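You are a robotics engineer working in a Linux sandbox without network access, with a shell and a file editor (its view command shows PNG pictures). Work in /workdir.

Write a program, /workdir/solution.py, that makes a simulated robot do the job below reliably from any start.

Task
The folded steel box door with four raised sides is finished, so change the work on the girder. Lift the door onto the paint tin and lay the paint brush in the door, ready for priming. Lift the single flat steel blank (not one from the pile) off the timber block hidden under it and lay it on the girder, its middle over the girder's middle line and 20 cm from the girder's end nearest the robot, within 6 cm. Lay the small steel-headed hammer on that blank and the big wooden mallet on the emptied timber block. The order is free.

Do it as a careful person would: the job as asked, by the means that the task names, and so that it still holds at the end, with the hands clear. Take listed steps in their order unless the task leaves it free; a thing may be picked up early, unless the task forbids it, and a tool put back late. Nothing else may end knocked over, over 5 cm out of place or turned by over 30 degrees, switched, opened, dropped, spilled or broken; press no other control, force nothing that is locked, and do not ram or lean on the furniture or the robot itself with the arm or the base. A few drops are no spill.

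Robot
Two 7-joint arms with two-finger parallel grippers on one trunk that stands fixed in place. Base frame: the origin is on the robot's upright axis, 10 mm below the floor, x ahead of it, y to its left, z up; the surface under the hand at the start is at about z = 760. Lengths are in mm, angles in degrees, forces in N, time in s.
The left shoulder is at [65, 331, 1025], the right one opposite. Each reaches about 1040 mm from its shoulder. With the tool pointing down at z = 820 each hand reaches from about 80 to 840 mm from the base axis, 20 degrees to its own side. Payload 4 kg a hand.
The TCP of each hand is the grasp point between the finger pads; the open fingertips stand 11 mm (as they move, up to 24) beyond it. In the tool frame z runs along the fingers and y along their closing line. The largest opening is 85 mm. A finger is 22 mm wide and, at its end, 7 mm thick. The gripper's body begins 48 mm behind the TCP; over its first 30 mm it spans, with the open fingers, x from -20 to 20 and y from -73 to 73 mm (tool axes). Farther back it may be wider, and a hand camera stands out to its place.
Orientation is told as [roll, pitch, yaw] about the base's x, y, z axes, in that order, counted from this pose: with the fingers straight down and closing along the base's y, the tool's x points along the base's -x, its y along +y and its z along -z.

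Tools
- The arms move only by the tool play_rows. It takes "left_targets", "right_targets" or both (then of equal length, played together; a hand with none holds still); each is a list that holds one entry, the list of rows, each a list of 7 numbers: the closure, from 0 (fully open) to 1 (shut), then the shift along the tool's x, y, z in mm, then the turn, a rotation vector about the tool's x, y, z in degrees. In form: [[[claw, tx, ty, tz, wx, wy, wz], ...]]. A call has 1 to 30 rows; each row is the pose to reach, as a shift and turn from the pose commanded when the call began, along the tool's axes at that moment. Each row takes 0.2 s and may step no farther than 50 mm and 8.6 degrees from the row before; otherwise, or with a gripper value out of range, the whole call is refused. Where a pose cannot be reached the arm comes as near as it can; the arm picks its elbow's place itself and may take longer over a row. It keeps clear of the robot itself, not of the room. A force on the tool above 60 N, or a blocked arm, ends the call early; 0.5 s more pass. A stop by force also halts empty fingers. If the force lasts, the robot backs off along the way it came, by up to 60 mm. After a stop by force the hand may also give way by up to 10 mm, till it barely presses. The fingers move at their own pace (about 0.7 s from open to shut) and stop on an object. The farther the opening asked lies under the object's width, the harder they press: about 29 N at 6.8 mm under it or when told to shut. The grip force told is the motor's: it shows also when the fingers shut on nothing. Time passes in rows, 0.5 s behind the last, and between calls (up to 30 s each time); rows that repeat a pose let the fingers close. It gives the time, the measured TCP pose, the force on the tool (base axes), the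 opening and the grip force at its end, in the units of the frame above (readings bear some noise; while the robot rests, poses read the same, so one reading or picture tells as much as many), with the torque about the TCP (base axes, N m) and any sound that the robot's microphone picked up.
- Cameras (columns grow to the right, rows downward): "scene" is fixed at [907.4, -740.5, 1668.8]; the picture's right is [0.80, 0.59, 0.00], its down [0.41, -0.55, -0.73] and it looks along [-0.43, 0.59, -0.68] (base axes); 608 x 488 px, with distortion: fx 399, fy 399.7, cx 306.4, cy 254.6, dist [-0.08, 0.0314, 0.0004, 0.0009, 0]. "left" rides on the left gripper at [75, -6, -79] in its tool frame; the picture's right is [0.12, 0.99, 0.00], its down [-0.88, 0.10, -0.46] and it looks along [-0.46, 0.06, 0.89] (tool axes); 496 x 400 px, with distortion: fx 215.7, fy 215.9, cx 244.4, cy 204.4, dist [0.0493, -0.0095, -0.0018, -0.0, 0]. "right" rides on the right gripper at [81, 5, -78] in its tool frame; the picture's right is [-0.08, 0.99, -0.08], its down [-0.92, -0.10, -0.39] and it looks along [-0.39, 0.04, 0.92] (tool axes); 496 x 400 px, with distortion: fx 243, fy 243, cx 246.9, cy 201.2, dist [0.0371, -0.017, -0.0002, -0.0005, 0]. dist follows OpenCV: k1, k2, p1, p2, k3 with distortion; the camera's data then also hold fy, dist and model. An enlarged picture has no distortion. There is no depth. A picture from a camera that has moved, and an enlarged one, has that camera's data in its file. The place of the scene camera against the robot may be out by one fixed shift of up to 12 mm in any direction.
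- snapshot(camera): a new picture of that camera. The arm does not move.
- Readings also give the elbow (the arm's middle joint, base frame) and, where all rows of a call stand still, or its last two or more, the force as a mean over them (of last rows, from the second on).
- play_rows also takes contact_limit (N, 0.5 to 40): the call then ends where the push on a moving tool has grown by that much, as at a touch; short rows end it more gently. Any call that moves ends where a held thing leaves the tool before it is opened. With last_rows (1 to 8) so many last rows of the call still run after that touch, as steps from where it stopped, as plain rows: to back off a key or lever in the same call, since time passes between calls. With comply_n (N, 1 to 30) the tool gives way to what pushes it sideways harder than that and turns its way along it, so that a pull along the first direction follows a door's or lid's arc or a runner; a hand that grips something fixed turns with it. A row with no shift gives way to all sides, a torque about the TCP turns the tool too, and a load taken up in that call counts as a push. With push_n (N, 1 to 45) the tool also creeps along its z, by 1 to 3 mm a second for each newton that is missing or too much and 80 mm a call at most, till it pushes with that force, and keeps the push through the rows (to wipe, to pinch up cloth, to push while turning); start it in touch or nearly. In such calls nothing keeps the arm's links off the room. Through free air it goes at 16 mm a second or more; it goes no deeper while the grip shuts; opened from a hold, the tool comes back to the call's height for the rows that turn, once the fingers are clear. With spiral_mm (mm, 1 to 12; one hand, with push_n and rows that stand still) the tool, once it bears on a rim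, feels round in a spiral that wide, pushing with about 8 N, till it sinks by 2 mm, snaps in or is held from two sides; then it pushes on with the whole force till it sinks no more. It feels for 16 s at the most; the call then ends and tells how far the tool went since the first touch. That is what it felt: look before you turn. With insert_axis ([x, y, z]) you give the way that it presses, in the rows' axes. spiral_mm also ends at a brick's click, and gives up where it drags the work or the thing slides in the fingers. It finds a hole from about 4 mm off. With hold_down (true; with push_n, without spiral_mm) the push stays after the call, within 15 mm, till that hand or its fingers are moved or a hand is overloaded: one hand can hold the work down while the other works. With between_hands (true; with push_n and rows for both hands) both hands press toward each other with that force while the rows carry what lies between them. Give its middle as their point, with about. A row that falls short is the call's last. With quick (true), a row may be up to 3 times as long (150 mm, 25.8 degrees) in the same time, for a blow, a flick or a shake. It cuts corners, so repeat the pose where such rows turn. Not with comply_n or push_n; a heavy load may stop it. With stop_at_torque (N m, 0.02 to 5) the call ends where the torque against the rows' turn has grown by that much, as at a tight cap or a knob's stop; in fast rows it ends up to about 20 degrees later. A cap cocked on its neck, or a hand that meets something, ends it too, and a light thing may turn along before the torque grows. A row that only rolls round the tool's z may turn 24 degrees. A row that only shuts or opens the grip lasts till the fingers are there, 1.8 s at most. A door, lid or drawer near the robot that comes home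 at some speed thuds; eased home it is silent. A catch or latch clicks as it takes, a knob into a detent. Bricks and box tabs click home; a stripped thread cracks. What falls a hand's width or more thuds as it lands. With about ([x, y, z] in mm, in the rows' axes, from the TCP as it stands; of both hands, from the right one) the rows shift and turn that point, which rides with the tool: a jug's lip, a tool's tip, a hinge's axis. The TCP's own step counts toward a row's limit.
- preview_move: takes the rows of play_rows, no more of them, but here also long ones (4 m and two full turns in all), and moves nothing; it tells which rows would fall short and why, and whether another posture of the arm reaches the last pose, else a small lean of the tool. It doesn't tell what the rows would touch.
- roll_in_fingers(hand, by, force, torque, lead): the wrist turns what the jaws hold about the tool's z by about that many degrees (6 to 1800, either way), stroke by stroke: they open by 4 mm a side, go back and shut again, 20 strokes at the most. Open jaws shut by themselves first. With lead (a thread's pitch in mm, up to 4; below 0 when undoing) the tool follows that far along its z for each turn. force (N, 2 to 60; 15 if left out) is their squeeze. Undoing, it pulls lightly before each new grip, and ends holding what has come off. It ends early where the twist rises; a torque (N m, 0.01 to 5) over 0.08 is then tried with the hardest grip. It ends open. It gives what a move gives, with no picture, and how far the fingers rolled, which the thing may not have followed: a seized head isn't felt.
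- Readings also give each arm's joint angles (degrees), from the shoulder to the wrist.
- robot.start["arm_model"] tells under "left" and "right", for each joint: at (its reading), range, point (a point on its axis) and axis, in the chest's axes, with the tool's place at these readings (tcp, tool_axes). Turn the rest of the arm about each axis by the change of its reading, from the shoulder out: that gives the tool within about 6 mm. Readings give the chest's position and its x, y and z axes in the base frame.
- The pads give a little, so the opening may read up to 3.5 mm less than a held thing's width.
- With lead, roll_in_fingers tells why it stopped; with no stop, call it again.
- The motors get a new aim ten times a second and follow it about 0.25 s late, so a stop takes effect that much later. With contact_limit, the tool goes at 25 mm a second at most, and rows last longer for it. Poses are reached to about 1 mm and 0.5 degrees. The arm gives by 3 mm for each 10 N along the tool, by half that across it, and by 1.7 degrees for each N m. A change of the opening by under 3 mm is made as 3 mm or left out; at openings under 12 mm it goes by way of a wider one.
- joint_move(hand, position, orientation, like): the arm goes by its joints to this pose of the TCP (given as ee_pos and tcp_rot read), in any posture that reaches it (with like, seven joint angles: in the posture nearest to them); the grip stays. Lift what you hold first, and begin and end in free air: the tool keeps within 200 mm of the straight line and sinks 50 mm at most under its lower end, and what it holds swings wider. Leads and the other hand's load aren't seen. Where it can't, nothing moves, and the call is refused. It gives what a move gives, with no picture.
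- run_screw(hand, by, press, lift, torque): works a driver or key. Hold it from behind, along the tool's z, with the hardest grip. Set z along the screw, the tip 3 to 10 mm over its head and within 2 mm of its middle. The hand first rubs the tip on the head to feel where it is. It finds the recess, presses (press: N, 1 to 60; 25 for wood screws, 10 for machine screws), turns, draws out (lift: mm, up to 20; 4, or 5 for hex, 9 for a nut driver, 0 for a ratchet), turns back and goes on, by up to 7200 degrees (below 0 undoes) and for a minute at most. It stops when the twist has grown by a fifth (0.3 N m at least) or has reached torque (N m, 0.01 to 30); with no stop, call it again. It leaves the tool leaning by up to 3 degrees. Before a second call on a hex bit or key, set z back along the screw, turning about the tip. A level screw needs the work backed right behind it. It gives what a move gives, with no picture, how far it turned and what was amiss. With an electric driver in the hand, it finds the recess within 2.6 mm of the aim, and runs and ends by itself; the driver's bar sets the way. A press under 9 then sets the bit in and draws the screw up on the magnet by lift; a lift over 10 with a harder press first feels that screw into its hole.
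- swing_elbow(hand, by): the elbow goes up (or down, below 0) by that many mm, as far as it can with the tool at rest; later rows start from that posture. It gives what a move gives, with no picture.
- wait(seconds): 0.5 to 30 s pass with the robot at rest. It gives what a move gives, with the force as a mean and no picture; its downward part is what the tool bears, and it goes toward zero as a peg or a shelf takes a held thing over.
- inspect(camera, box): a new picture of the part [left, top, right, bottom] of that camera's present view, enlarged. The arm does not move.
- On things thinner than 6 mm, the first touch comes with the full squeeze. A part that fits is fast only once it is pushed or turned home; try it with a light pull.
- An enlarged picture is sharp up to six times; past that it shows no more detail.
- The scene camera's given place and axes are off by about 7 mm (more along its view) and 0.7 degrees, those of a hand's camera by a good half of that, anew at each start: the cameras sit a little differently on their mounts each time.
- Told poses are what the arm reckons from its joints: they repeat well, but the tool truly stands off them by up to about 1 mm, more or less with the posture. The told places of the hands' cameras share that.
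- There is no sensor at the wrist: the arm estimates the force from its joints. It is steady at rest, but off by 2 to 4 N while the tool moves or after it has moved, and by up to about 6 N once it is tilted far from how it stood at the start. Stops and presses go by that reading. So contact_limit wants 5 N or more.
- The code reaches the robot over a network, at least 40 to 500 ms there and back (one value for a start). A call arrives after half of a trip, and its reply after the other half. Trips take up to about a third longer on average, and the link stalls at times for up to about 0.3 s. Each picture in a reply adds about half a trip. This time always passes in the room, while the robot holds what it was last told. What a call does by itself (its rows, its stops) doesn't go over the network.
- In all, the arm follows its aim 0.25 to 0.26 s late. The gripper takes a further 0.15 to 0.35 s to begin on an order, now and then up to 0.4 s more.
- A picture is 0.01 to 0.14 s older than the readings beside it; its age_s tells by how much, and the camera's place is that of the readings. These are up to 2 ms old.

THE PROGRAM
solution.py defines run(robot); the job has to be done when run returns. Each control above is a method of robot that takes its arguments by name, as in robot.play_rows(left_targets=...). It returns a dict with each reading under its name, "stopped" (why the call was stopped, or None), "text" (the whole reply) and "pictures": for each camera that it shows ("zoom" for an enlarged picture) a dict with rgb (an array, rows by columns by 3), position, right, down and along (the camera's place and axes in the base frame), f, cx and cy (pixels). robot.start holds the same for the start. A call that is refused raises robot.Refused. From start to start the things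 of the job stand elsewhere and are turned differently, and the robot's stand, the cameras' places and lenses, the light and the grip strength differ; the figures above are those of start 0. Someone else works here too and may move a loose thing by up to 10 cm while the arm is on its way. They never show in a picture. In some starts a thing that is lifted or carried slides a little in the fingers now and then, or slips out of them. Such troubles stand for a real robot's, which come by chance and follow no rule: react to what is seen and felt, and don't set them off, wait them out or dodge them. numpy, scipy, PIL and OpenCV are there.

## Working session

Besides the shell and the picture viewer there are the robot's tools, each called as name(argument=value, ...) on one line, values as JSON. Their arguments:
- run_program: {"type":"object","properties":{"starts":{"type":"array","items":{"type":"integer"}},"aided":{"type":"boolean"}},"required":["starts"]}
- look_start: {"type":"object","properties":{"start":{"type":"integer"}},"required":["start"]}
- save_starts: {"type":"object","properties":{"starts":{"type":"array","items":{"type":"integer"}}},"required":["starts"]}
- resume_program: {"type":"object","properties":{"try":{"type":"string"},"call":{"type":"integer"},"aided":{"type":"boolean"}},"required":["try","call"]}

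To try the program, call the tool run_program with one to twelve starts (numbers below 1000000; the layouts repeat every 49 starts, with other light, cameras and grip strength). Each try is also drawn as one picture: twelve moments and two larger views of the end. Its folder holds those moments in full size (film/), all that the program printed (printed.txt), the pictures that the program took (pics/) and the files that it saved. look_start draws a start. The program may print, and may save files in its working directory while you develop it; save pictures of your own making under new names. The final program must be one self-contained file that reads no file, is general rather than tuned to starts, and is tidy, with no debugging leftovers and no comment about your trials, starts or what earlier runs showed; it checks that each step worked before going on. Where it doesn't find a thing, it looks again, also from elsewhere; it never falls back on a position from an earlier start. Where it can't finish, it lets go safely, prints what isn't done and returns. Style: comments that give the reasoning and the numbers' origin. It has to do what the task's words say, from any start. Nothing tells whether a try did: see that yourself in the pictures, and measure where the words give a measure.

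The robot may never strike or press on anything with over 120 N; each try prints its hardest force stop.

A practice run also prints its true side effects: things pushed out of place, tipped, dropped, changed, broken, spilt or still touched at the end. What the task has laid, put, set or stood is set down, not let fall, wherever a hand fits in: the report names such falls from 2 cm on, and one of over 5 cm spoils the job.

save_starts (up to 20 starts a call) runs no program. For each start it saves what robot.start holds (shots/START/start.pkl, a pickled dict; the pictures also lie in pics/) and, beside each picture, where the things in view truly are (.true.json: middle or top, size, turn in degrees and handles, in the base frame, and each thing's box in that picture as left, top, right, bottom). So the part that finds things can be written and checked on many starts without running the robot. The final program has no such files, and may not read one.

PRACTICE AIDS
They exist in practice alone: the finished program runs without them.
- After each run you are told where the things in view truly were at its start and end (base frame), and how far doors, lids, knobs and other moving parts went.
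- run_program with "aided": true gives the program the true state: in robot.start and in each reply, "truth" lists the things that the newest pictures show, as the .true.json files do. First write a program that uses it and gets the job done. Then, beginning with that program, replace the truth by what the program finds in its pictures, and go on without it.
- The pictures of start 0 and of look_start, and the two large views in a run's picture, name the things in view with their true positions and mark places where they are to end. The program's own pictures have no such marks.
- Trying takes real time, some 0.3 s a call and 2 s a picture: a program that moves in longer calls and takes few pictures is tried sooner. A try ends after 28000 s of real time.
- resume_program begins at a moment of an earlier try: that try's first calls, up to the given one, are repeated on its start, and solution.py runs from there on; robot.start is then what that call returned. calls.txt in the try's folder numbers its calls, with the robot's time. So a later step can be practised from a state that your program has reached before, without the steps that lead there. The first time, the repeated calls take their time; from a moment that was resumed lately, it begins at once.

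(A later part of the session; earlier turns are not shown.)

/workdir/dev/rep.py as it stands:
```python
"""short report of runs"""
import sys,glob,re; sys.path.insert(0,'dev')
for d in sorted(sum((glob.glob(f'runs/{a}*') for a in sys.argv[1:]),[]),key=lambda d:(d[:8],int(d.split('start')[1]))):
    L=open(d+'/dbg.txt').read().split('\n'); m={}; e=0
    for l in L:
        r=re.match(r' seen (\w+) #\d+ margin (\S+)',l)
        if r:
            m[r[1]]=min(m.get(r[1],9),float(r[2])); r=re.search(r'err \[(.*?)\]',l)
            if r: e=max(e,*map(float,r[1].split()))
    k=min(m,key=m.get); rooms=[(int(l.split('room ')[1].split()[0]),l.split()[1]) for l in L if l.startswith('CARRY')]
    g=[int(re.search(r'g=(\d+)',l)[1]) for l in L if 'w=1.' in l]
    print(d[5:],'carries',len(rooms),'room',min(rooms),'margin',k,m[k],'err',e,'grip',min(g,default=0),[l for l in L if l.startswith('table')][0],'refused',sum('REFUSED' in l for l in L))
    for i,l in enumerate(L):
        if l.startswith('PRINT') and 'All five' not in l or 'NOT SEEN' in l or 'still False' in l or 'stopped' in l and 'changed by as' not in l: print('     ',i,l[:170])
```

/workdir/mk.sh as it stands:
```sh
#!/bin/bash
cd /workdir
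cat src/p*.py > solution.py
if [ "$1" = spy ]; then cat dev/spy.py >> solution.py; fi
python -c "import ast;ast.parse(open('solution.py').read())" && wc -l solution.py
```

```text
truly, at the start (base frame, mm): folded box door middle [694.0, 118.0, 925.0], turned -86.0 degrees; paint tin middle [759.0, -341.0, 826.0], turned 151.0 degrees; paint brush middle [373.0, 62.0, 755.0], turned 132.0 degrees; sheet metal blank middle [569.0, 490.0, 925.0], turned -86.0 degrees; steel girder middle [1327.0, 165.0, 835.0], turned -86.0 degrees; ball-pein hammer middle [496.0, -289.0, 758.0], turned 116.0 degrees; wooden mallet middle [310.0, 395.0, 779.0], turned -87.0 degrees; timber block middle [569.0, 490.0, 835.0], turned -86.0 degrees; lock end hem of the folded box door middle [526.0, 107.0, 965.0], turned to 172.0 degrees (shut 0.0, open 90.0); lock end flange of the folded box door middle [525.0, 107.0, 947.0], turned to 90.0 degrees (shut 0.0, open 90.0); right side hem of the seventh blank middle [581.0, 300.0, 925.0], turned to 0.0 degrees (shut 0.0, open 90.0); right side flange of the seventh blank middle [579.0, 329.0, 925.0], turned to 0.0 degrees (shut 0.0, open 90.0); lock end flange of the seventh blank middle [377.0, 477.0, 925.0], turned to 0.0 degrees (shut 0.0, open 90.0); lock end hem of the seventh blank middle [348.0, 475.0, 925.0], turned to 0.0 degrees (shut 0.0, open 90.0); left side hem of the folded box door middle [685.0, 256.0, 965.0], turned to 172.0 degrees (shut 0.0, open 90.0); left side flange of the folded box door middle [685.0, 256.0, 947.0], turned to 90.0 degrees (shut 0.0, open 90.0)
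truly, at the end (base frame, mm): folded box door middle [761.0, -342.0, 906.0], turned -110.0 degrees; paint brush middle [758.0, -342.0, 915.0], turned 115.0 degrees; sheet metal blank middle [728.0, 121.0, 925.0], turned -78.0 degrees; steel girder middle [1327.0, 165.0, 835.0], turned -86.0 degrees; ball-pein hammer middle [737.0, 106.0, 937.0], turned 124.0 degrees; wooden mallet middle [480.0, 484.0, 944.0], turned 4.0 degrees; timber block middle [569.0, 490.0, 835.0], turned -86.0 degrees; lock end hem of the folded box door middle [603.0, -285.0, 946.0], turned to 172.0 degrees (shut 0.0, open 90.0); lock end flange of the folded box door middle [602.0, -284.0, 928.0], turned to 90.0 degrees (shut 0.0, open 90.0); right side hem of the folded box door middle [713.0, -472.0, 946.0], turned to 172.0 degrees (shut 0.0, open 90.0); right side flange of the folded box door middle [713.0, -472.0, 928.0], turned to 90.0 degrees (shut 0.0, open 90.0)
truly, parts that move: lock end hem of the folded box door turns from 0 (shut) to 90 (open) degrees: 172 at the start, 172 to 172 on the way, 172 at the end; lock end flange of the folded box door turns from 0 (shut) to 90 (open) degrees: 90 at the start, 90 to 90 on the way, 90 at the end; right side hem of the seventh blank turns from 0 (shut) to 90 (open) degrees: 0 at the start, 0 to 0 on the way, -0 at the end; right side flange of the seventh blank turns from 0 (shut) to 90 (open) degrees: 0 at the start, 0 to 0 on the way, 0 at the end; lock end flange of the seventh blank turns from 0 (shut) to 90 (open) degrees: 0 at the start, 0 to 0 on the way, -0 at the end; lock end hem of the seventh blank turns from 0 (shut) to 90 (open) degrees: 0 at the start, 0 to 0 on the way, -0 at the end; left side hem of the folded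 box door turns from 0 (shut) to 90 (open) degrees: 172 at the start, 172 to 172 on the way, 172 at the end; left side flange of the folded box door turns from 0 (shut) to 90 (open) degrees: 90 at the start, 90 to 90 on the way, 90 at the end
While moving the brush: the brush is no longer where it was seen.
All five things are seen in their places.

start 143: the program ran to its end; ended at 752 s after 235 calls; force stops 0; side effects: none; picture: runs/027_start143/film.png
truly, at the start (base frame, mm): folded box door middle [645.0, 50.0, 921.0], turned -92.0 degrees; paint tin middle [691.0, -564.0, 822.0], turned 103.0 degrees; paint brush middle [320.0, 16.0, 752.0], turned -113.0 degrees; sheet metal blank middle [559.0, 433.0, 921.0], turned -92.0 degrees; steel girder middle [1280.0, 31.0, 832.0], turned -92.0 degrees; ball-pein hammer middle [414.0, -400.0, 755.0], turned 43.0 degrees; wooden mallet middle [323.0, 359.0, 775.0], turned -92.0 degrees; timber block middle [559.0, 433.0, 832.0], turned -92.0 degrees; lock end hem of the folded box door middle [477.0, 56.0, 961.0], turned to 172.0 degrees (shut 0.0, open 90.0); right side hem of the folded box door middle [640.0, -87.0, 961.0], turned to 172.0 degrees (shut 0.0, open 90.0); lock end flange of the folded box door middle [476.0, 56.0, 944.0], turned to 90.0 degrees (shut 0.0, open 90.0); right side flange of the folded box door middle [640.0, -88.0, 944.0], turned to 90.0 degrees (shut 0.0, open 90.0); right side hem of the seventh blank middle [552.0, 243.0, 921.0], turned to 0.0 degrees (shut 0.0, open 90.0); right side flange of the seventh blank middle [553.0, 272.0, 921.0], turned to 0.0 degrees (shut 0.0, open 90.0); left side hem of the folded box door middle [650.0, 188.0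, 961.0], turned to 172.0 degrees (shut 0.0, open 90.0); lock end flange of the seventh blank middle [367.0, 440.0, 921.0], turned to 0.0 degrees (shut 0.0, open 90.0)
truly, at the end (base frame, mm): folded box door middle [687.0, -561.0, 902.0], turned -124.0 degrees; paint brush middle [687.0, -562.0, 911.0], turned 162.0 degrees; sheet metal blank middle [692.0, 52.0, 921.0], turned -69.0 degrees; steel girder middle [1280.0, 31.0, 832.0], turned -92.0 degrees; ball-pein hammer middle [695.0, 35.0, 933.0], turned 43.0 degrees; wooden mallet middle [485.0, 435.0, 942.0], turned -2.0 degrees; timber block middle [559.0, 433.0, 832.0], turned -92.0 degrees; lock end hem of the folded box door middle [547.0, -468.0, 942.0], turned to 172.0 degrees (shut 0.0, open 90.0); lock end flange of the folded box door middle [546.0, -468.0, 925.0], turned to 90.0 degrees (shut 0.0, open 90.0); right side hem of the folded box door middle [611.0, -676.0, 942.0], turned to 172.1 degrees (shut 0.0, open 90.0); right side flange of the folded box door middle [611.0, -676.0, 925.0], turned to 90.0 degrees (shut 0.0, open 90.0)
truly, parts that move: lock end hem of the folded box door turns from 0 (shut) to 90 (open) degrees: 172 at the start, 172 to 172 on the way, 172 at the end; right side hem of the folded box door turns from 0 (shut) to 90 (open) degrees: 172 at the start, 172 to 172.1 on the way, 172.1 at the end; lock end flange of the folded box door turns from 0 (shut) to 90 (open) degrees: 90 at the start, 90 to 90 on the way, 90 at the end; right side flange of the folded box door turns from 0 (shut) to 90 (open) degrees: 90 at the start, 90 to 90 on the way, 90 at the end; right side hem of the seventh blank turns from 0 (shut) to 90 (open) degrees: 0 at the start, 0 to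 0 on the way, -0 at the end; right side flange of the seventh blank turns from 0 (shut) to 90 (open) degrees: 0 at the start, 0 to 0 on the way, 0 at the end; left side hem of the folded box door turns from 0 (shut) to 90 (open) degrees: 172 at the start, 172 to 172 on the way, 172 at the end; lock end flange of the seventh blank turns from 0 (shut) to 90 (open) degrees: 0 at the start, 0 to 0 on the way, -0 at the end
All five things are seen in their places.

start 144: the program ran to its end; ended at 715 s after 254 calls; force stops 0; side effects: none; picture: runs/027_start144/film.png
truly, at the start (base frame, mm): folded box door middle [688.0, 177.0, 932.0], turned -85.0 degrees; paint tin middle [730.0, -373.0, 833.0], turned 59.0 degrees; paint brush middle [405.0, 2.0, 763.0], turned 16.0 degrees; sheet metal blank middle [558.0, 548.0, 932.0], turned -85.0 degrees; steel girder middle [1321.0, 233.0, 843.0], turned -85.0 degrees; ball-pein hammer middle [561.0, -292.0, 766.0], turned 109.0 degrees; wooden mallet middle [286.0, 461.0, 786.0], turned -79.0 degrees; timber block middle [558.0, 548.0, 843.0], turned -85.0 degrees; lock end hem of the folded box door middle [521.0, 164.0, 972.0], turned to 172.0 degrees (shut 0.0, open 90.0); lock end flange of the folded box door middle [520.0, 164.0, 955.0], turned to 90.0 degrees (shut 0.0, open 90.0); right side hem of the folded box door middle [700.0, 40.0, 972.0], turned to 172.0 degrees (shut 0.0, open 90.0); right side flange of the folded box door middle [700.0, 39.0, 955.0], turned to 90.0 degrees (shut 0.0, open 90.0); right side hem of the seventh blank middle [573.0, 358.0, 932.0], turned to 0.0 degrees (shut 0.0, open 90.0); right side flange of the seventh blank middle [571.0, 387.0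, 932.0], turned to 0.0 degrees (shut 0.0, open 90.0); lock end hem of the seventh blank middle [338.0, 529.0, 932.0], turned to 0.0 degrees (shut 0.0, open 90.0); lock end flange of the seventh blank middle [367.0, 532.0, 932.0], turned to 0.0 degrees (shut 0.0, open 90.0)
truly, at the end (base frame, mm): folded box door middle [731.0, -372.0, 913.0], turned -94.0 degrees; paint brush middle [729.0, -372.0, 922.0], turned 11.0 degrees; sheet metal blank middle [724.0, 180.0, 932.0], turned -82.0 degrees; steel girder middle [1321.0, 233.0, 843.0], turned -85.0 degrees; ball-pein hammer middle [708.0, 169.0, 944.0], turned 140.0 degrees; wooden mallet middle [472.0, 539.0, 952.0], turned 5.0 degrees; timber block middle [558.0, 548.0, 843.0], turned -85.0 degrees; lock end hem of the folded box door middle [563.0, -361.0, 953.0], turned to 172.0 degrees (shut 0.0, open 90.0); lock end flange of the folded box door middle [563.0, -361.0, 936.0], turned to 90.0 degrees (shut 0.0, open 90.0); right side hem of the folded box door middle [723.0, -509.0, 953.0], turned to 172.0 degrees (shut 0.0, open 90.0)
truly, parts that move: lock end hem of the folded box door turns from 0 (shut) to 90 (open) degrees: 172 at the start, 172 to 172 on the way, 172 at the end; lock end flange of the folded box door turns from 0 (shut) to 90 (open) degrees: 90 at the start, 90 to 90 on the way, 90 at the end; right side hem of the folded box door turns from 0 (shut) to 90 (open) degrees: 172 at the start, 172 to 172 on the way, 172 at the end; right side flange of the folded box door turns from 0 (shut) to 90 (open) degrees: 90 at the start, 90 to 90 on the way, 90 at the end; right side hem of the seventh blank turns from 0 (shut) to 90 (open) degrees: 0 at the start, 0 to 0 on the way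, -0 at the end; right side flange of the seventh blank turns from 0 (shut) to 90 (open) degrees: 0 at the start, 0 to 0 on the way, -0 at the end; lock end hem of the seventh blank turns from 0 (shut) to 90 (open) degrees: 0 at the start, 0 to 0 on the way, -0 at the end; lock end flange of the seventh blank turns from 0 (shut) to 90 (open) degrees: 0 at the start, 0 to 0 on the way, -0 at the end
All five things are seen in their places.

start 145: the program ran to its end; ended at 603 s after 226 calls; force stops 0; side effects: none; picture: runs/027_start145/film.png
truly, at the start (base frame, mm): folded box door middle [787.0, 59.0, 937.0], turned -96.0 degrees; paint tin middle [676.0, -449.0, 838.0], turned -161.0 degrees; paint brush middle [434.0, -69.0, 767.0], turned -24.0 degrees; sheet metal blank middle [727.0, 446.0, 937.0], turned -96.0 degrees; steel girder middle [1419.0, -3.0, 848.0], turned -96.0 degrees; ball-pein hammer middle [360.0, -308.0, 771.0], turned -78.0 degrees; wooden mallet middle [481.0, 508.0, 791.0], turned -98.0 degrees; timber block middle [727.0, 446.0, 848.0], turned -96.0 degrees; lock end hem of the folded box door middle [620.0, 76.0, 977.0], turned to 172.0 degrees (shut 0.0, open 90.0); lock end flange of the folded box door middle [619.0, 76.0, 959.0], turned to 90.0 degrees (shut 0.0, open 90.0); lock end hem of the seventh blank middle [507.0, 469.0, 937.0], turned to 0.0 degrees (shut 0.0, open 90.0); lock end flange of the seventh blank middle [536.0, 466.0, 937.0], turned to 0.0 degrees (shut 0.0, open 90.0); right side hem of the seventh blank middle [707.0, 257.0, 937.0], turned to 0.0 degrees (shut 0.0, open 90.0); right side flange of the seventh blank middle [710.0, 286.0, 937.0], turned to 0.0 degrees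 (shut 0.0, open 90.0); right side hem of the folded box door middle [773.0, -78.0, 977.0], turned to 172.0 degrees (shut 0.0, open 90.0); right side flange of the folded box door middle [773.0, -79.0, 959.0], turned to 90.0 degrees (shut 0.0, open 90.0)
truly, at the end (base frame, mm): folded box door middle [677.0, -450.0, 918.0], turned -96.0 degrees; paint brush middle [678.0, -451.0, 927.0], turned -21.0 degrees; sheet metal blank middle [823.0, 59.0, 937.0], turned -99.0 degrees; steel girder middle [1419.0, -3.0, 848.0], turned -96.0 degrees; ball-pein hammer middle [806.0, 71.0, 949.0], turned -36.0 degrees; wooden mallet middle [643.0, 456.0, 957.0], turned -6.0 degrees; timber block middle [727.0, 446.0, 848.0], turned -96.0 degrees; lock end hem of the folded box door middle [510.0, -433.0, 958.0], turned to 172.0 degrees (shut 0.0, open 90.0); lock end flange of the folded box door middle [509.0, -432.0, 940.0], turned to 90.0 degrees (shut 0.0, open 90.0); right side hem of the folded box door middle [663.0, -587.0, 958.0], turned to 172.0 degrees (shut 0.0, open 90.0); right side flange of the folded box door middle [663.0, -587.0, 940.0], turned to 90.0 degrees (shut 0.0, open 90.0)
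truly, parts that move: lock end hem of the folded box door turns from 0 (shut) to 90 (open) degrees: 172 at the start, 172 to 172 on the way, 172 at the end; lock end flange of the folded box door turns from 0 (shut) to 90 (open) degrees: 90 at the start, 90 to 90 on the way, 90 at the end; lock end hem of the seventh blank turns from 0 (shut) to 90 (open) degrees: 0 at the start, 0 to 0 on the way, -0 at the end; lock end flange of the seventh blank turns from 0 (shut) to 90 (open) degrees: 0 at the start, 0 to 0 on the way, -0 at the end; right side hem of the seventh blank turns from 0 (shut) to 90 (open) degrees: 0 at the start, 0 to 0 on the way, -0 at the end; right side flange of the seventh blank turns from 0 (shut) to 90 (open) degrees: 0 at the start, 0 to 0 on the way, 0 at the end; right side hem of the folded box door turns from 0 (shut) to 90 (open) degrees: 172 at the start, 172 to 172 on the way, 172 at the end; right side flange of the folded box door turns from 0 (shut) to 90 (open) degrees: 90 at the start, 90 to 90 on the way, 90 at the end
All five things are seen in their places.

start 146: the program ran to its end; ended at 613 s after 222 calls; force stops 0; side effects: none; picture: runs/027_start146/film.png
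truly, at the start (base frame, mm): folded box door middle [698.0, -94.0, 926.0], turned -94.0 degrees; paint tin middle [821.0, -464.0, 827.0], turned -34.0 degrees; paint brush middle [282.0, -245.0, 756.0], turned -91.0 degrees; sheet metal blank middle [626.0, 292.0, 926.0], turned -94.0 degrees; steel girder middle [1332.0, -136.0, 836.0], turned -94.0 degrees; ball-pein hammer middle [400.0, -460.0, 759.0], turned 160.0 degrees; wooden mallet middle [392.0, 352.0, 780.0], turned -90.0 degrees; timber block middle [626.0, 292.0, 836.0], turned -94.0 degrees; lock end hem of the folded box door middle [531.0, -82.0, 966.0], turned to 172.0 degrees (shut 0.0, open 90.0); lock end flange of the seventh blank middle [434.0, 306.0, 926.0], turned to 0.0 degrees (shut 0.0, open 90.0); lock end hem of the seventh blank middle [405.0, 308.0, 926.0], turned to 0.0 degrees (shut 0.0, open 90.0); lock end flange of the folded box door middle [530.0, -82.0, 948.0], turned to 90.0 degrees (shut 0.0, open 90.0); right side flange of the seventh blank middle [614.0, 131.0, 926.0], turned to 0.0 degrees (shut 0.0, open 90.0); right side hem of the seventh blank middle [612.0, 102.0, 926.0], turned to 0.0 degrees (shut 0.0, open 90.0); right side hem of the folded box door middle [688.0, -232.0, 966.0], turned to 172.0 degrees (shut 0.0, open 90.0); left side hem of the folded box door middle [708.0, 43.0, 966.0], turned to 172.0 degrees (shut 0.0, open 90.0)
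truly, at the end (base frame, mm): folded box door middle [819.0, -466.0, 907.0], turned -102.0 degrees; paint brush middle [818.0, -466.0, 916.0], turned -27.0 degrees; sheet metal blank middle [747.0, -90.0, 926.0], turned -92.0 degrees; steel girder middle [1332.0, -136.0, 836.0], turned -94.0 degrees; ball-pein hammer middle [652.0, -94.0, 938.0], turned -124.0 degrees; wooden mallet middle [538.0, 298.0, 945.0], turned -4.0 degrees; timber block middle [626.0, 292.0, 836.0], turned -94.0 degrees; lock end hem of the folded box door middle [654.0, -431.0, 947.0], turned to 172.0 degrees (shut 0.0, open 90.0); lock end flange of the folded box door middle [654.0, -431.0, 929.0], turned to 90.0 degrees (shut 0.0, open 90.0)
truly, parts that move: lock end hem of the folded box door turns from 0 (shut) to 90 (open) degrees: 172 at the start, 172 to 172 on the way, 172 at the end; lock end flange of the seventh blank turns from 0 (shut) to 90 (open) degrees: 0 at the start, 0 to 0 on the way, 0 at the end; lock end hem of the seventh blank turns from 0 (shut) to 90 (open) degrees: 0 at the start, 0 to 0 on the way, -0 at the end; lock end flange of the folded box door turns from 0 (shut) to 90 (open) degrees: 90 at the start, 90 to 90 on the way, 90 at the end; right side flange of the seventh blank turns from 0 (shut) to 90 (open) degrees: 0 at the start, 0 to 0 on the way, -0 at the end; right side hem of the seventh blank turns from 0 (shut) to 90 (open) degrees: 0 at the start, 0 to 0 on the way, -0 at the end; right side hem of the folded box door turns from 0 (shut) to 90 (open) degrees: 172 at the start, 172 to 172.1 on the way, 172.1 at the end; left side hem of the folded box door turns from 0 (shut) to 90 (open) degrees: 172 at the start, 172 to 172.1 on the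 way, 172.1 at the end
All five things are seen in their places.

start 147: the program ran to its end; ended at 757 s after 249 calls; force stops 0; side effects: none; picture: runs/027_start147/film.png
truly, at the start (base frame, mm): folded box door middle [687.0, 143.0, 937.0], turned -87.0 degrees; paint tin middle [786.0, -303.0, 838.0], turned 175.0 degrees; paint brush middle [317.0, 219.0, 768.0], turned -92.0 degrees; sheet metal blank middle [567.0, 517.0, 937.0], turned -87.0 degrees; steel girder middle [1321.0, 179.0, 848.0], turned -87.0 degrees; ball-pein hammer middle [446.0, -400.0, 771.0], turned 103.0 degrees; wooden mallet middle [353.0, 553.0, 791.0], turned -104.0 degrees; timber block middle [567.0, 517.0, 848.0], turned -87.0 degrees; lock end hem of the folded box door middle [519.0, 134.0, 977.0], turned to 172.0 degrees (shut 0.0, open 90.0); lock end hem of the seventh blank middle [347.0, 506.0, 937.0], turned to 0.0 degrees (shut 0.0, open 90.0); lock end flange of the seventh blank middle [376.0, 508.0, 937.0], turned to 0.0 degrees (shut 0.0, open 90.0); lock end flange of the folded box door middle [518.0, 134.0, 960.0], turned to 90.0 degrees (shut 0.0, open 90.0); right side hem of the seventh blank middle [577.0, 327.0, 937.0], turned to 0.0 degrees (shut 0.0, open 90.0); right side flange of the seventh blank middle [576.0, 356.0, 937.0], turned to 0.0 degrees (shut 0.0, open 90.0); right side hem of the folded box door middle [694.0, 5.0, 977.0], turned to 172.0 degrees (shut 0.0, open 90.0); right side flange of the folded box door middle [694.0, 4.0, 960.0], turned to 90.0 degrees (shut 0.0, open 90.0)
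truly, at the end (base frame, mm): folded box door middle [786.0, -304.0, 918.0], turned -103.0 degrees; paint brush middle [784.0, -306.0, 927.0], turned 166.0 degrees; sheet metal blank middle [716.0, 139.0, 937.0], turned -84.0 degrees; steel girder middle [1321.0, 179.0, 848.0], turned -87.0 degrees; ball-pein hammer middle [728.0, 128.0, 949.0], turned 108.0 degrees; wooden mallet middle [478.0, 513.0, 956.0], turned 3.0 degrees; timber block middle [567.0, 517.0, 848.0], turned -87.0 degrees; lock end hem of the folded box door middle [623.0, -266.0, 958.0], turned to 172.0 degrees (shut 0.0, open 90.0); lock end flange of the folded box door middle [622.0, -265.0, 941.0], turned to 90.0 degrees (shut 0.0, open 90.0)
truly, parts that move: lock end hem of the folded box door turns from 0 (shut) to 90 (open) degrees: 172 at the start, 172 to 172 on the way, 172 at the end; lock end hem of the seventh blank turns from 0 (shut) to 90 (open) degrees: 0 at the start, 0 to 0 on the way, -0 at the end; lock end flange of the seventh blank turns from 0 (shut) to 90 (open) degrees: 0 at the start, 0 to 0 on the way, -0 at the end; lock end flange of the folded box door turns from 0 (shut) to 90 (open) degrees: 90 at the start, 90 to 90 on the way, 90 at the end; right side hem of the seventh blank turns from 0 (shut) to 90 (open) degrees: 0 at the start, 0 to 0 on the way, -0 at the end; right side flange of the seventh blank turns from 0 (shut) to 90 (open) degrees: 0 at the start, 0 to 0 on the way, 0 at the end; right side hem of the folded box door turns from 0 (shut) to 90 (open) degrees: 172 at the start, 172 to 172 on the way, 172 at the end; right side flange of the folded box door turns from 0 (shut) to 90 (open) degrees: 90 at the start, 90 to 90 on the way, 90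 at the end
While moving the brush: the brush is no longer where it was seen.
While moving the hammer: the hammer is no longer where it was seen.
All five things are seen in their places.

start 151: the program ran to its end; ended at 632 s after 223 calls; force stops 0; side effects: none; picture: runs/027_start151/film.png
truly, at the start (base frame, mm): folded box door middle [756.0, -63.0, 925.0], turned -92.0 degrees; paint tin middle [769.0, -494.0, 826.0], turned -3.0 degrees; paint brush middle [368.0, -140.0, 756.0], turned 115.0 degrees; sheet metal blank middle [668.0, 319.0, 925.0], turned -92.0 degrees; steel girder middle [1391.0, -79.0, 836.0], turned -92.0 degrees; ball-pein hammer middle [417.0, -490.0, 759.0], turned -146.0 degrees; wooden mallet middle [291.0, 238.0, 779.0], turned -93.0 degrees; timber block middle [668.0, 319.0, 836.0], turned -92.0 degrees; lock end hem of the seventh blank middle [448.0, 326.0, 925.0], turned to 0.0 degrees (shut 0.0, open 90.0); lock end flange of the seventh blank middle [477.0, 325.0, 925.0], turned to 0.0 degrees (shut 0.0, open 90.0); lock end hem of the folded box door middle [588.0, -58.0, 965.0], turned to 172.0 degrees (shut 0.0, open 90.0); lock end flange of the folded box door middle [588.0, -58.0, 948.0], turned to 90.0 degrees (shut 0.0, open 90.0); right side hem of the seventh blank middle [662.0, 129.0, 925.0], turned to 0.0 degrees (shut 0.0, open 90.0); right side flange of the seventh blank middle [663.0, 158.0, 925.0], turned to 0.0 degrees (shut 0.0, open 90.0); left side hem of the folded box door middle [761.0, 75.0, 965.0], turned to 172.0 degrees (shut 0.0, open 90.0)
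truly, at the end (base frame, mm): folded box door middle [768.0, -494.0, 906.0], turned -115.0 degrees; paint tin middle [769.0, -494.0, 826.0], turned -3.0 degrees; paint brush middle [766.0, -493.0, 915.0], turned 140.0 degrees; sheet metal blank middle [791.0, -60.0, 925.0], turned -87.0 degrees; steel girder middle [1391.0, -79.0, 836.0], turned -92.0 degrees; ball-pein hammer middle [779.0, -49.0, 937.0], turned -152.0 degrees; wooden mallet middle [580.0, 321.0, 944.0], turned -1.0 degrees; timber block middle [668.0, 319.0, 836.0], turned -92.0 degrees; lock end hem of the folded box door middle [616.0, -422.0, 946.0], turned to 172.0 degrees (shut 0.0, open 90.0); lock end flange of the folded box door middle [615.0, -422.0, 929.0], turned to 90.0 degrees (shut 0.0, open 90.0); right side hem of the folded box door middle [709.0, -619.0, 946.0], turned to 172.1 degrees (shut 0.0, open 90.0); right side flange of the folded box door middle [709.0, -619.0, 929.0], turned to 90.0 degrees (shut 0.0, open 90.0)
truly, parts that move: lock end hem of the seventh blank turns from 0 (shut) to 90 (open) degrees: 0 at the start, 0 to 0 on the way, -0 at the end; lock end flange of the seventh blank turns from 0 (shut) to 90 (open) degrees: 0 at the start, 0 to 0 on the way, -0 at the end; lock end hem of the folded box door turns from 0 (shut) to 90 (open) degrees: 172 at the start, 172 to 172 on the way, 172 at the end; lock end flange of the folded box door turns from 0 (shut) to 90 (open) degrees: 90 at the start, 90 to 90 on the way, 90 at the end; right side hem of the seventh blank turns from 0 (shut) to 90 (open) degrees: 0 at the start, 0 to 0 on the way, -0 at the end; right side flange of the seventh blank turns from 0 (shut) to 90 (open) degrees: 0 at the start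, 0 to 0 on the way, 0 at the end; left side hem of the folded box door turns from 0 (shut) to 90 (open) degrees: 172 at the start, 172 to 172.1 on the way, 172.1 at the end; left side flange of the seventh blank turns from 0 (shut) to 90 (open) degrees: -0 at the start, -0 to -0 on the way, 0 at the end
All five things are seen in their places.

start 156: the program ran to its end; ended at 760 s after 263 calls; force stops 0; side effects: none; picture: runs/027_start156/film.png
truly, at the start (base frame, mm): folded box door middle [780.0, 138.0, 932.0], turned -88.0 degrees; paint tin middle [873.0, -434.0, 834.0], turned -81.0 degrees; paint brush middle [447.0, -101.0, 763.0], turned 81.0 degrees; sheet metal blank middle [665.0, 513.0, 932.0], turned -88.0 degrees; steel girder middle [1414.0, 167.0, 843.0], turned -88.0 degrees; ball-pein hammer middle [489.0, -312.0, 766.0], turned 13.0 degrees; wooden mallet middle [408.0, 281.0, 786.0], turned -170.0 degrees; timber block middle [665.0, 513.0, 843.0], turned -88.0 degrees; lock end hem of the folded box door middle [612.0, 132.0, 972.0], turned to 172.0 degrees (shut 0.0, open 90.0); lock end flange of the folded box door middle [611.0, 131.0, 955.0], turned to 90.0 degrees (shut 0.0, open 90.0); right side hem of the seventh blank middle [672.0, 323.0, 932.0], turned to 0.0 degrees (shut 0.0, open 90.0); lock end hem of the seventh blank middle [444.0, 505.0, 932.0], turned to 0.0 degrees (shut 0.0, open 90.0); right side flange of the seventh blank middle [671.0, 352.0, 932.0], turned to 0.0 degrees (shut 0.0, open 90.0); lock end flange of the seventh blank middle [473.0, 506.0, 932.0], turned to 0.0 degrees (shut 0.0, open 90.0); right side hem of the folded box door middle [785.0, 1.0, 972.0],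 turned to 172.0 degrees (shut 0.0, open 90.0); right side flange of the folded box door middle [785.0, 0.0, 955.0], turned to 90.0 degrees (shut 0.0, open 90.0)
truly, at the end (base frame, mm): folded box door middle [869.0, -434.0, 913.0], turned -111.0 degrees; paint tin middle [873.0, -434.0, 834.0], turned -81.0 degrees; paint brush middle [869.0, -433.0, 922.0], turned 115.0 degrees; sheet metal blank middle [815.0, 143.0, 932.0], turned -77.0 degrees; steel girder middle [1414.0, 167.0, 843.0], turned -88.0 degrees; ball-pein hammer middle [804.0, 134.0, 944.0], turned 152.0 degrees; wooden mallet middle [584.0, 511.0, 953.0], turned 2.0 degrees; timber block middle [665.0, 513.0, 843.0], turned -88.0 degrees
truly, parts that move: lock end hem of the folded box door turns from 0 (shut) to 90 (open) degrees: 172 at the start, 172 to 172 on the way, 172 at the end; lock end flange of the folded box door turns from 0 (shut) to 90 (open) degrees: 90 at the start, 90 to 90 on the way, 90 at the end; right side hem of the seventh blank turns from 0 (shut) to 90 (open) degrees: 0 at the start, 0 to 0 on the way, -0 at the end; lock end hem of the seventh blank turns from 0 (shut) to 90 (open) degrees: 0 at the start, 0 to 0 on the way, -0 at the end; right side flange of the seventh blank turns from 0 (shut) to 90 (open) degrees: 0 at the start, 0 to 0 on the way, 0 at the end; lock end flange of the seventh blank turns from 0 (shut) to 90 (open) degrees: 0 at the start, 0 to 0 on the way, -0 at the end; right side hem of the folded box door turns from 0 (shut) to 90 (open) degrees: 172 at the start, 172 to 172.1 on the way, 172.1 at the end; right side flange of the folded box door turns from 0 (shut) to 90 (open) degrees: 90 at the start, 89.9 to 90 on the way, 89.9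 at the end
All five things are seen in their places.

start 162: the program ran to its end; ended at 690 s after 240 calls; force stops 0; side effects: none; picture: runs/027_start162/film.png
truly, at the start (base frame, mm): folded box door middle [731.0, 18.0, 918.0], turned -96.0 degrees; paint tin middle [534.0, -430.0, 819.0], turned 9.0 degrees; paint brush middle [468.0, -127.0, 749.0], turned 170.0 degrees; sheet metal blank middle [670.0, 406.0, 918.0], turned -96.0 degrees; steel girder middle [1363.0, -44.0, 829.0], turned -96.0 degrees; ball-pein hammer middle [352.0, -392.0, 752.0], turned 86.0 degrees; wooden mallet middle [415.0, 131.0, 772.0], turned 85.0 degrees; timber block middle [670.0, 406.0, 829.0], turned -96.0 degrees; lock end hem of the folded box door middle [563.0, 36.0, 958.0], turned to 172.0 degrees (shut 0.0, open 90.0); lock end hem of the seventh blank middle [451.0, 429.0, 918.0], turned to 0.0 degrees (shut 0.0, open 90.0); lock end flange of the folded box door middle [563.0, 36.0, 941.0], turned to 90.0 degrees (shut 0.0, open 90.0); lock end flange of the seventh blank middle [480.0, 426.0, 918.0], turned to 0.0 degrees (shut 0.0, open 90.0); right side hem of the seventh blank middle [651.0, 217.0, 918.0], turned to 0.0 degrees (shut 0.0, open 90.0); right side flange of the seventh blank middle [654.0, 246.0, 918.0], turned to 0.0 degrees (shut 0.0, open 90.0); left side hem of the folded box door middle [745.0, 155.0, 958.0], turned to 172.0 degrees (shut 0.0, open 90.0); left side flange of the folded box door middle [745.0, 156.0, 941.0], turned to 90.0 degrees (shut 0.0, open 90.0)
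truly, at the end (base frame, mm): folded box door middle [536.0, -430.0, 899.0], turned -96.0 degrees; paint tin middle [534.0, -430.0, 819.0], turned 9.0 degrees; paint brush middle [529.0, -486.0, 907.0], turned -178.0 degrees; sheet metal blank middle [765.0, 10.0, 918.0], turned -101.0 degrees; steel girder middle [1363.0, -44.0, 829.0], turned -96.0 degrees; ball-pein hammer middle [692.0, 42.0, 930.0], turned -141.0 degrees; wooden mallet middle [588.0, 414.0, 938.0], turned -6.0 degrees; timber block middle [670.0, 406.0, 829.0], turned -96.0 degrees; lock end hem of the folded box door middle [369.0, -412.0, 939.0], turned to 172.0 degrees (shut 0.0, open 90.0); lock end flange of the folded box door middle [368.0, -412.0, 922.0], turned to 90.0 degrees (shut 0.0, open 90.0); right side hem of the folded box door middle [522.0, -567.0, 939.0], turned to 172.0 degrees (shut 0.0, open 90.0); right side flange of the folded box door middle [522.0, -568.0, 922.0], turned to 89.9 degrees (shut 0.0, open 90.0); left side hem of the folded box door middle [551.0, -293.0, 939.0], turned to 172.0 degrees (shut 0.0, open 90.0); left side flange of the folded box door middle [551.0, -292.0, 922.0], turned to 90.0 degrees (shut 0.0, open 90.0); hinge end hem of the folded box door middle [704.0, -448.0, 939.0], turned to 172.0 degrees (shut 0.0, open 90.0); hinge end flange of the folded box door middle [705.0, -448.0, 922.0], turned to 90.0 degrees (shut 0.0, open 90.0)
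truly, parts that move: lock end hem of the folded box door turns from 0 (shut) to 90 (open) degrees: 172 at the start, 172 to 172 on the way, 172 at the end; lock end hem of the seventh blank turns from 0 (shut) to 90 (open) degrees: 0 at the start, 0 to 0 on the way, -0 at the end; lock end flange of the folded box door turns from 0 (shut) to 90 (open) degrees: 90 at the start, 90 to 90 on the way, 90 at the end; lock end flange of the seventh blank turns from 0 (shut) to 90 (open) degrees: 0 at the start, -0.1 to 0 on the way, -0 at the end; right side hem of the seventh blank turns from 0 (shut) to 90 (open) degrees: 0 at the start, 0 to 0 on the way, -0 at the end; right side flange of the seventh blank turns from 0 (shut) to 90 (open) degrees: 0 at the start, 0 to 0 on the way, -0 at the end; left side hem of the folded box door turns from 0 (shut) to 90 (open) degrees: 172 at the start, 172 to 172 on the way, 172 at the end; left side flange of the folded box door turns from 0 (shut) to 90 (open) degrees: 90 at the start, 90 to 90 on the way, 90 at the end
While moving the brush: it slipped out of the fingers.
All five things are seen in their places.
```

```bash
cd /workdir; python dev/rep.py 027; sed -n 7,24p runs/027_start137/dbg.txt; echo; sed -n 7,22p runs/027_start138/dbg.txt;  echo; sed -n 7,22p runs/027_start162/dbg.txt; tail -15 runs/027_start138/dbg.txt
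```

```text
027_start137 carries 6 room (-8, 'brush') margin tin 0.14 err 3.0 grip 29 table 752.6 752.0 refused 0
      10 PRINT !! 41 heard thud
      11    c41 t=116 l p=[545, 45, 1094] F=[0, -1, -1] w=36.7 g=0 stopped in row 8 (left hand): the held thing left the tool; the comman
      12 PRINT While moving the brush: it slipped out of the fingers.
      87   still False
027_start138 carries 6 room (41, 'hammer') margin tin 0.13 err 5.0 grip 25 table 745.0 744.0 refused 1
      10 PRINT While moving the brush: the fingers did not shut on it.
      87   still False
      90   still False
      92   still False
      94   still False
      97   still False
      100   still False
027_start139 carries 5 room (43, 'blank') margin mallet 0.08 err 6.0 grip 29 table 740.0 740.0 refused 0
027_start142 carries 6 room (29, 'blank') margin hammer -0.03 err 2.0 grip 16 table 748.3 747.0 refused 0
      11 PRINT While moving the brush: the brush is no longer where it was seen.
027_start143 carries 5 room (31, 'door') margin door 0.14 err 2.0 grip 16 table 743.9 743.0 refused 0
      79   still False
      82   still False
027_start144 carries 6 room (35, 'blank') margin hammer 0.05 err 4.0 grip 20 table 756.1 754.0 refused 1
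      88   still False
027_start145 carries 5 room (43, 'mallet') margin mallet 0.13 err 2.0 grip 25 table 758.3 759.0 refused 0
      78   still False
027_start146 carries 5 room (32, 'blank') margin brush 0.09 err 3.0 grip 24 table 748.4 748.0 refused 2
027_start147 carries 7 room (32, 'blank') margin door 0.09 err 4.0 grip 16 table 759.5 759.0 refused 0
      11 PRINT While moving the brush: the brush is no longer where it was seen.
      70 PRINT While moving the hammer: the hammer is no longer where it was seen.
027_start151 carries 5 room (36, 'blank') margin tin 0.13 err 3.0 grip 30 table 746.9 747.0 refused 1
027_start156 carries 6 room (36, 'door') margin tin 0.11 err 3.0 grip 37 table 755.6 755.0 refused 1
      89   still False
      92   still False
027_start162 carries 6 room (33, 'blank') margin hammer 0.12 err 2.0 grip 14 table 740.6 740.0 refused 0
      10 PRINT !! 40 heard thud
      11    c40 t=121 l p=[692, 22, 1085] F=[-2, 0, 1] w=37.2 g=0 stopped in row 15 (left hand): the held thing left the tool; the comma
      12 PRINT While moving the brush: it slipped out of the fingers.
      87   still False
table 752.6 752.0
CARRY brush to door room 55 left goal [774. 172. 931.] cpu 17
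  confirm brush #13 fit 0.95 share 1.00 in_sight 0.95 [1. 1. 0.]
  confirm brush #14 fit 0.91 share 0.86 in_sight 0.96 [0. 1. 0.]
PRINT !! 41 heard thud
   c41 t=116 l p=[545, 45, 1094] F=[0, -1, -1] w=36.7 g=0 stopped in row 8 (left hand): the held thing left the tool; the comman
PRINT While moving the brush: it slipped out of the fingers.
   truth moved paint brush [398.0, 3.0, 760.0] [588.0, 110.0, 760.0] -54.0 179
  find brush #16 fit 0.00 share 1.00 in_sight 0.00 [0. 0. 3.]
 seen brush #16 margin 0.28 [587. 109. 753.] -55 err [0. 1. 2.] tilt 179
  under door #16 fit 0.68 share 0.48 in_sight 0.90 [0. 0. 0.]
CARRY brush to door room -8 left goal [774. 172. 931.] cpu 21
  confirm brush #17 fit 0.85 share 0.75 in_sight 0.95 [0. 0. 1.]
  confirm brush #18 fit 0.81 share 0.77 in_sight 0.89 [0. 0. 0.]
   truth moved paint brush [588.0, 110.0, 760.0] [774.0, 173.0, 1075.0] -55.0 179
  support door #19 fit 0.64 share 0.37 in_sight 0.92 [1. 1. 0.]
   c64 t=189 l p=[745, 216, 958] F=[-1, -1, 0] w=24.0 g=36 stopped in row 27 (left hand): the force on the tool changed by as muc
   truth moved paint brush [774.0, 173.0, 1075.0] [774.0, 174.0, 938.0] -55.0 179

table 745.0 744.0
CARRY brush to door room 49 left goal [685.  70. 923.] cpu 17
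  confirm brush #13 fit 0.95 share 1.00 in_sight 0.95 [0. 0. 1.]
  confirm brush #14 fit 0.95 share 0.93 in_sight 0.97 [2. 0. 1.]
PRINT While moving the brush: the fingers did not shut on it.
   truth moved paint brush [359.0, 2.0, 752.0] [403.0, -76.0, 752.0] 160.0 0
  find brush #16 fit 0.08 share 1.00 in_sight 0.08 [ 1. 12. 19.]
 seen brush #16 margin 0.33 [404. -77. 745.] 160 err [1. 1. 0.] tilt 0
  under door #16 fit 0.57 share 0.35 in_sight 0.84 [0. 1. 1.]
CARRY brush to door room 49 left goal [685.  70. 923.] cpu 21
  confirm brush #17 fit 0.91 share 1.00 in_sight 0.91 [0. 0. 0.]
  confirm brush #18 fit 0.93 share 0.93 in_sight 0.95 [2. 1. 0.]
   truth moved paint brush [403.0, -76.0, 752.0] [684.0, 71.0, 1067.0] 159.0 0
  support door #19 fit 0.44 share 0.29 in_sight 0.96 [0. 0. 1.]
   c59 t=169 l p=[653, 83, 947] F=[-2, 0, 3] w=50.7 g=32 stopped in row 27 (left hand): the force on the tool changed by as muc
   truth moved paint brush [684.0, 71.0, 1067.0] [684.0, 71.0, 931.0] 159.0 0

table 740.6 740.0
CARRY brush to door room 35 left goal [729.  18. 919.] cpu 17
  confirm brush #13 fit 0.93 share 1.00 in_sight 0.94 [0. 0. 0.]
  confirm brush #14 fit 0.93 share 0.95 in_sight 0.94 [1. 0. 0.]
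PRINT !! 40 heard thud
   c40 t=121 l p=[692, 22, 1085] F=[-2, 0, 1] w=37.2 g=0 stopped in row 15 (left hand): the held thing left the tool; the comma
PRINT While moving the brush: it slipped out of the fingers.
   truth moved paint brush [468.0, -127.0, 749.0] [723.0, -38.0, 926.0] -177.0 179
  find brush #16 fit 0.25 share 0.00 in_sight 0.00 [0. 0. 0.]
 seen brush #16 margin 0.31 [724. -38. 918.] -177 err [1. 0. 1.] tilt 179
  under door #16 fit 0.80 share 0.65 in_sight 0.93 [1. 0. 0.]
  find tin #18 fit 0.65 share 0.84 in_sight 0.68 [1. 1. 0.]
 seen tin #18 margin 0.27 [ 533. -430.  741.] -1 err [1. 0. 1.] tilt 0
CARRY hammer to None room 49 right goal [ 441. -110.  741.] cpu 32
  confirm hammer #19 fit 0.75 share 1.00 in_sight 0.82 [1. 0. 0.]
  confirm hammer #20 fit 0.73 share 0.84 in_sight 0.82 [2. 0. 0.]
 seen mallet #62 margin 0.17 [590. 464. 922.] -7 err [1. 1. 0.] tilt 8
  under block #62 fit 0.66 share 0.47 in_sight 0.89 [1. 0. 0.]
   truth moved wooden mallet [591.0, 463.0, 947.0] [605.0, 455.0, 948.0] -3.0 7
   truth moved wooden mallet [605.0, 455.0, 948.0] [613.0, 451.0, 949.0] -2.0 7
  find door #64 fit 0.82 share 0.79 in_sight 0.88 [0. 1. 0.]
 seen door #64 margin 0.22 [ 676. -443.  903.] -38 err [1. 0. 0.] tilt 0
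  find brush #66 fit 0.89 share 1.00 in_sight 0.90 [0. 0. 0.]
 seen brush #66 margin 0.29 [ 674. -444.  904.] 126 err [0. 1. 1.] tilt 0
  find blank #68 fit 0.89 share 1.00 in_sight 0.89 [0. 0. 0.]
 seen blank #68 margin 0.24 [718.  64. 922.] -3 err [0. 2. 1.] tilt 0
  find hammer #70 fit 0.86 share 1.00 in_sight 0.88 [0. 0. 0.]
 seen hammer #70 margin 0.29 [649.  94. 923.] -141 err [1. 0. 1.] tilt 1
  find mallet #72 fit 0.18 share 0.86 in_sight 0.19 [4. 1. 3.]
 seen mallet #72 margin 0.22 [617. 448. 922.] -1 err [2. 2. 0.] tilt 7
PRINT All five things are seen in their places.
```

View /workdir/runs/027_start138/film.png

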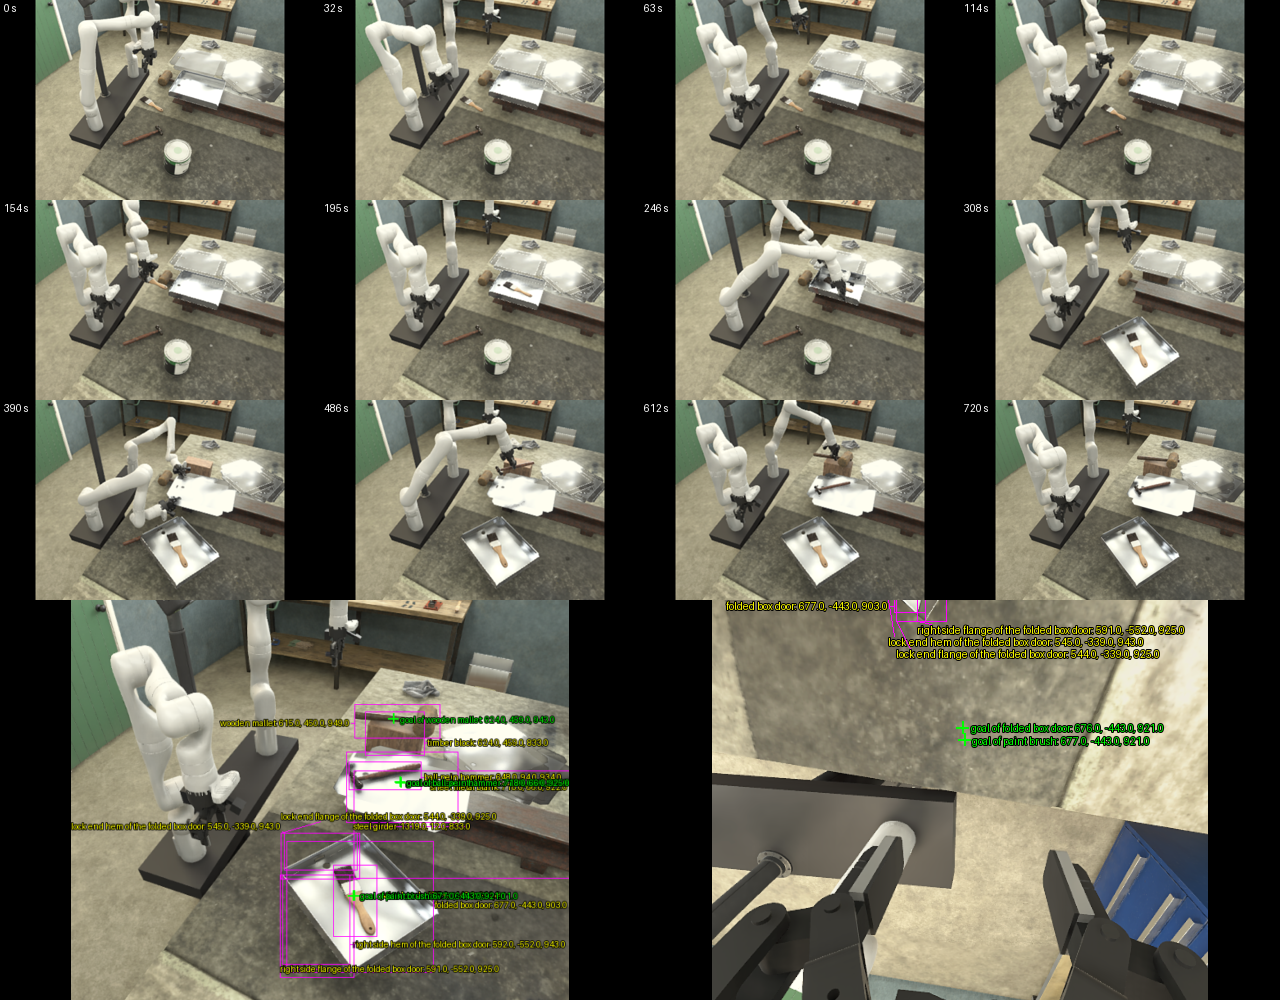

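```bash
cd /workdir && sed -n 76,112p runs/027_start138/dbg.txt; cat dev/body_creep.txt; cat dev/res.py; cat dev/u4.py
```

```text
 seen hammer #43 margin 0.29 [649.  94. 923.] -141 err [1. 0. 0.] tilt 1
  under blank #43 fit 0.91 share 1.00 in_sight 0.91 [0. 0. 0.]
  find block #45 fit 0.85 share 0.75 in_sight 0.93 [0. 1. 0.]
 seen block #45 margin 0.30 [624. 458. 745.] -6 err [0. 1. 0.] tilt 0
CARRY mallet to block room 42 left goal [542. 483. 910.] cpu 57
  confirm mallet #46 fit 0.75 share 0.62 in_sight 0.87 [1. 0. 1.]
  confirm mallet #47 fit 0.51 share 0.41 in_sight 0.71 [2. 1. 1.]
   truth moved wooden mallet [494.0, 304.0, 776.0] [607.0, 463.0, 1126.0] -9.0 20
  support block #48 fit 0.53 share 0.24 in_sight 0.99 [1. 2. 0.]
   c198 t=583 l p=[597, 468, 954] F=[-1, 1, -2] w=25.5 g=32 stopped in row 14 (left hand): the force on the tool changed by as muc
   truth moved wooden mallet [607.0, 463.0, 1126.0] [539.0, 484.0, 941.0] -14.0 11
   truth moved wooden mallet [539.0, 484.0, 941.0] [542.0, 481.0, 942.0] -13.0 10
  still False
   truth moved wooden mallet [542.0, 481.0, 942.0] [545.0, 483.0, 942.0] -14.0 10
   truth moved wooden mallet [545.0, 483.0, 942.0] [548.0, 480.0, 943.0] -13.0 10
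  still False
   truth moved wooden mallet [548.0, 480.0, 943.0] [551.0, 481.0, 943.0] -14.0 10
  still False
   truth moved wooden mallet [554.0, 481.0, 943.0] [557.0, 478.0, 944.0] -12.0 9
  still False
   truth moved wooden mallet [557.0, 478.0, 944.0] [560.0, 480.0, 944.0] -13.0 9
   truth moved wooden mallet [560.0, 480.0, 944.0] [563.0, 477.0, 944.0] -12.0 9
  still False
   truth moved wooden mallet [563.0, 477.0, 944.0] [566.0, 478.0, 945.0] -13.0 9
   truth moved wooden mallet [566.0, 478.0, 945.0] [569.0, 476.0, 945.0] -12.0 9
  still False
   truth moved wooden mallet [569.0, 476.0, 945.0] [586.0, 466.0, 947.0] -8.0 8
   truth moved wooden mallet [586.0, 466.0, 947.0] [591.0, 463.0, 947.0] -7.0 8
  find mallet #62 fit 0.20 share 0.92 in_sight 0.21 [8. 2. 8.]
 seen mallet #62 margin 0.17 [590. 464. 922.] -7 err [1. 1. 0.] tilt 8
  under block #62 fit 0.66 share 0.47 in_sight 0.89 [1. 0. 0.]
   truth moved wooden mallet [591.0, 463.0, 947.0] [605.0, 455.0, 948.0] -3.0 7
   truth moved wooden mallet [605.0, 455.0, 948.0] [613.0, 451.0, 949.0] -2.0 7
  find door #64 fit 0.82 share 0.79 in_sight 0.88 [0. 1. 0.]
 seen door #64 margin 0.22 [ 676. -443.  903.] -38 err [1. 0. 0.] tilt 0
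  find brush #66 fit 0.89 share 1.00 in_sight 0.90 [0. 0. 0.]
 seen brush #66 margin 0.29 [ 674. -444.  904.] 126 err [0. 1. 1.] tilt 0
def pos(s):
    r = robot.wait(seconds=s); m = [x for x in r['truth'] if x['name'] == 'wooden mallet'][0]
    return lying(*m['centre'][:2], 922, m['yaw']) @ shift(125 * np.cos(np.radians(m['tilt']))), m['tilt']
robot.snapshot(camera='left')
B = lying(543, 476, 922, 4); h = ['left']
def tcp(H, tilt): return H @ shift(z=42) @ spin(Y, -tilt) @ shift(-66, 0, 3) @ spin(Y, tilt) @ pointing(0, 36, 180)
arms.set_opening(h, 70)
for x, y, yaw in CONFIGS:
    res = []
    for i in range(N):
        arms.follow({'left': [tcp(*pos(0.5))]}, 5)
        arms.set_opening(h, 12)
        tilt = np.degrees(np.arcsin(28 / (115 + x)))
        P = tcp(B @ lying(x, y, 0, yaw), tilt)
        arms.follow({'left': [shift(z=25) @ arms.pose('left'), shift(z=25) @ P, shift(z=14) @ P]}, 10)
        arms.follow({'left': [shift(z=-18) @ P]}, 1.7, contact_limit=10)
        arms.set_opening(h, 50)
        a, _ = pos(0.5); b, t = pos(1.5)
        res.append(int(distance(a, b)[0] + .5))
    D = seen_from(B, b); dbg('W', (x, y, yaw), res, D[:2, 3], round(yaw_of(D)), t)
arms.set_opening(h, 70)
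"""res.py rundir logindex [body]: solution.py = spy build whose run() continues with the state at that picture"""
import sys,subprocess; sys.path.insert(0,'dev')
from pe import *
d,i=sys.argv[1],int(sys.argv[2])
L,V,n,table=cal(d); table,m,c=pickle.load(open(d+'/cal.pkl','rb'))
subprocess.run(['./mk.sh','spy'])
body=sys.argv[3] if len(sys.argv)>3 else "for name in STEPS: job.step(name)\njob.finish()"
body=''.join('    '+l+'\n' for l in body.split('\n'))
open('solution.py','a').write(f'''
def run(robot):
    job = Job(robot); e = job.eyes; e.table = {table}; arms = job.arms
    e.mounts = {{k: np.array(v) for k, v in { {k:v.tolist() for k,v in m.items()} }.items()}}
    e.things.update({{k: np.array(v) for k, v in { {k:v.tolist() for k,v in L[i]['things'].items()} }.items()}})
    job.edge = -150
'''+body)
import sys,re,glob; sys.path.insert(0,'dev')
from pe import *
for d in sorted(sum((glob.glob(f'runs/{a}*') for a in sys.argv[1:]),[])):
    try: L=log(d)
    except Exception as e: continue
    out=[];last=None
    for e in L:
        if not e['raw']: continue
        m=e['raw']['wooden mallet']; b=e['raw'].get('timber block')
        if b and e['tag'].startswith('find') and 900<m['centre'][2]<980:
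            D=seen_from(lying(*b['centre'],b['yaw']+90),lying(*m['centre'],m['yaw'])@shift(123))
            if abs(yaw_of(D))>90: D=spin(Z,180)@D
            s='(%d %d y%d t%d)'%(D[0,3],D[1,3],round(yaw_of(D)),m['tilt'])
            if s!=last: out.append(s)
            last=s
    print(d[5:],*out)
```

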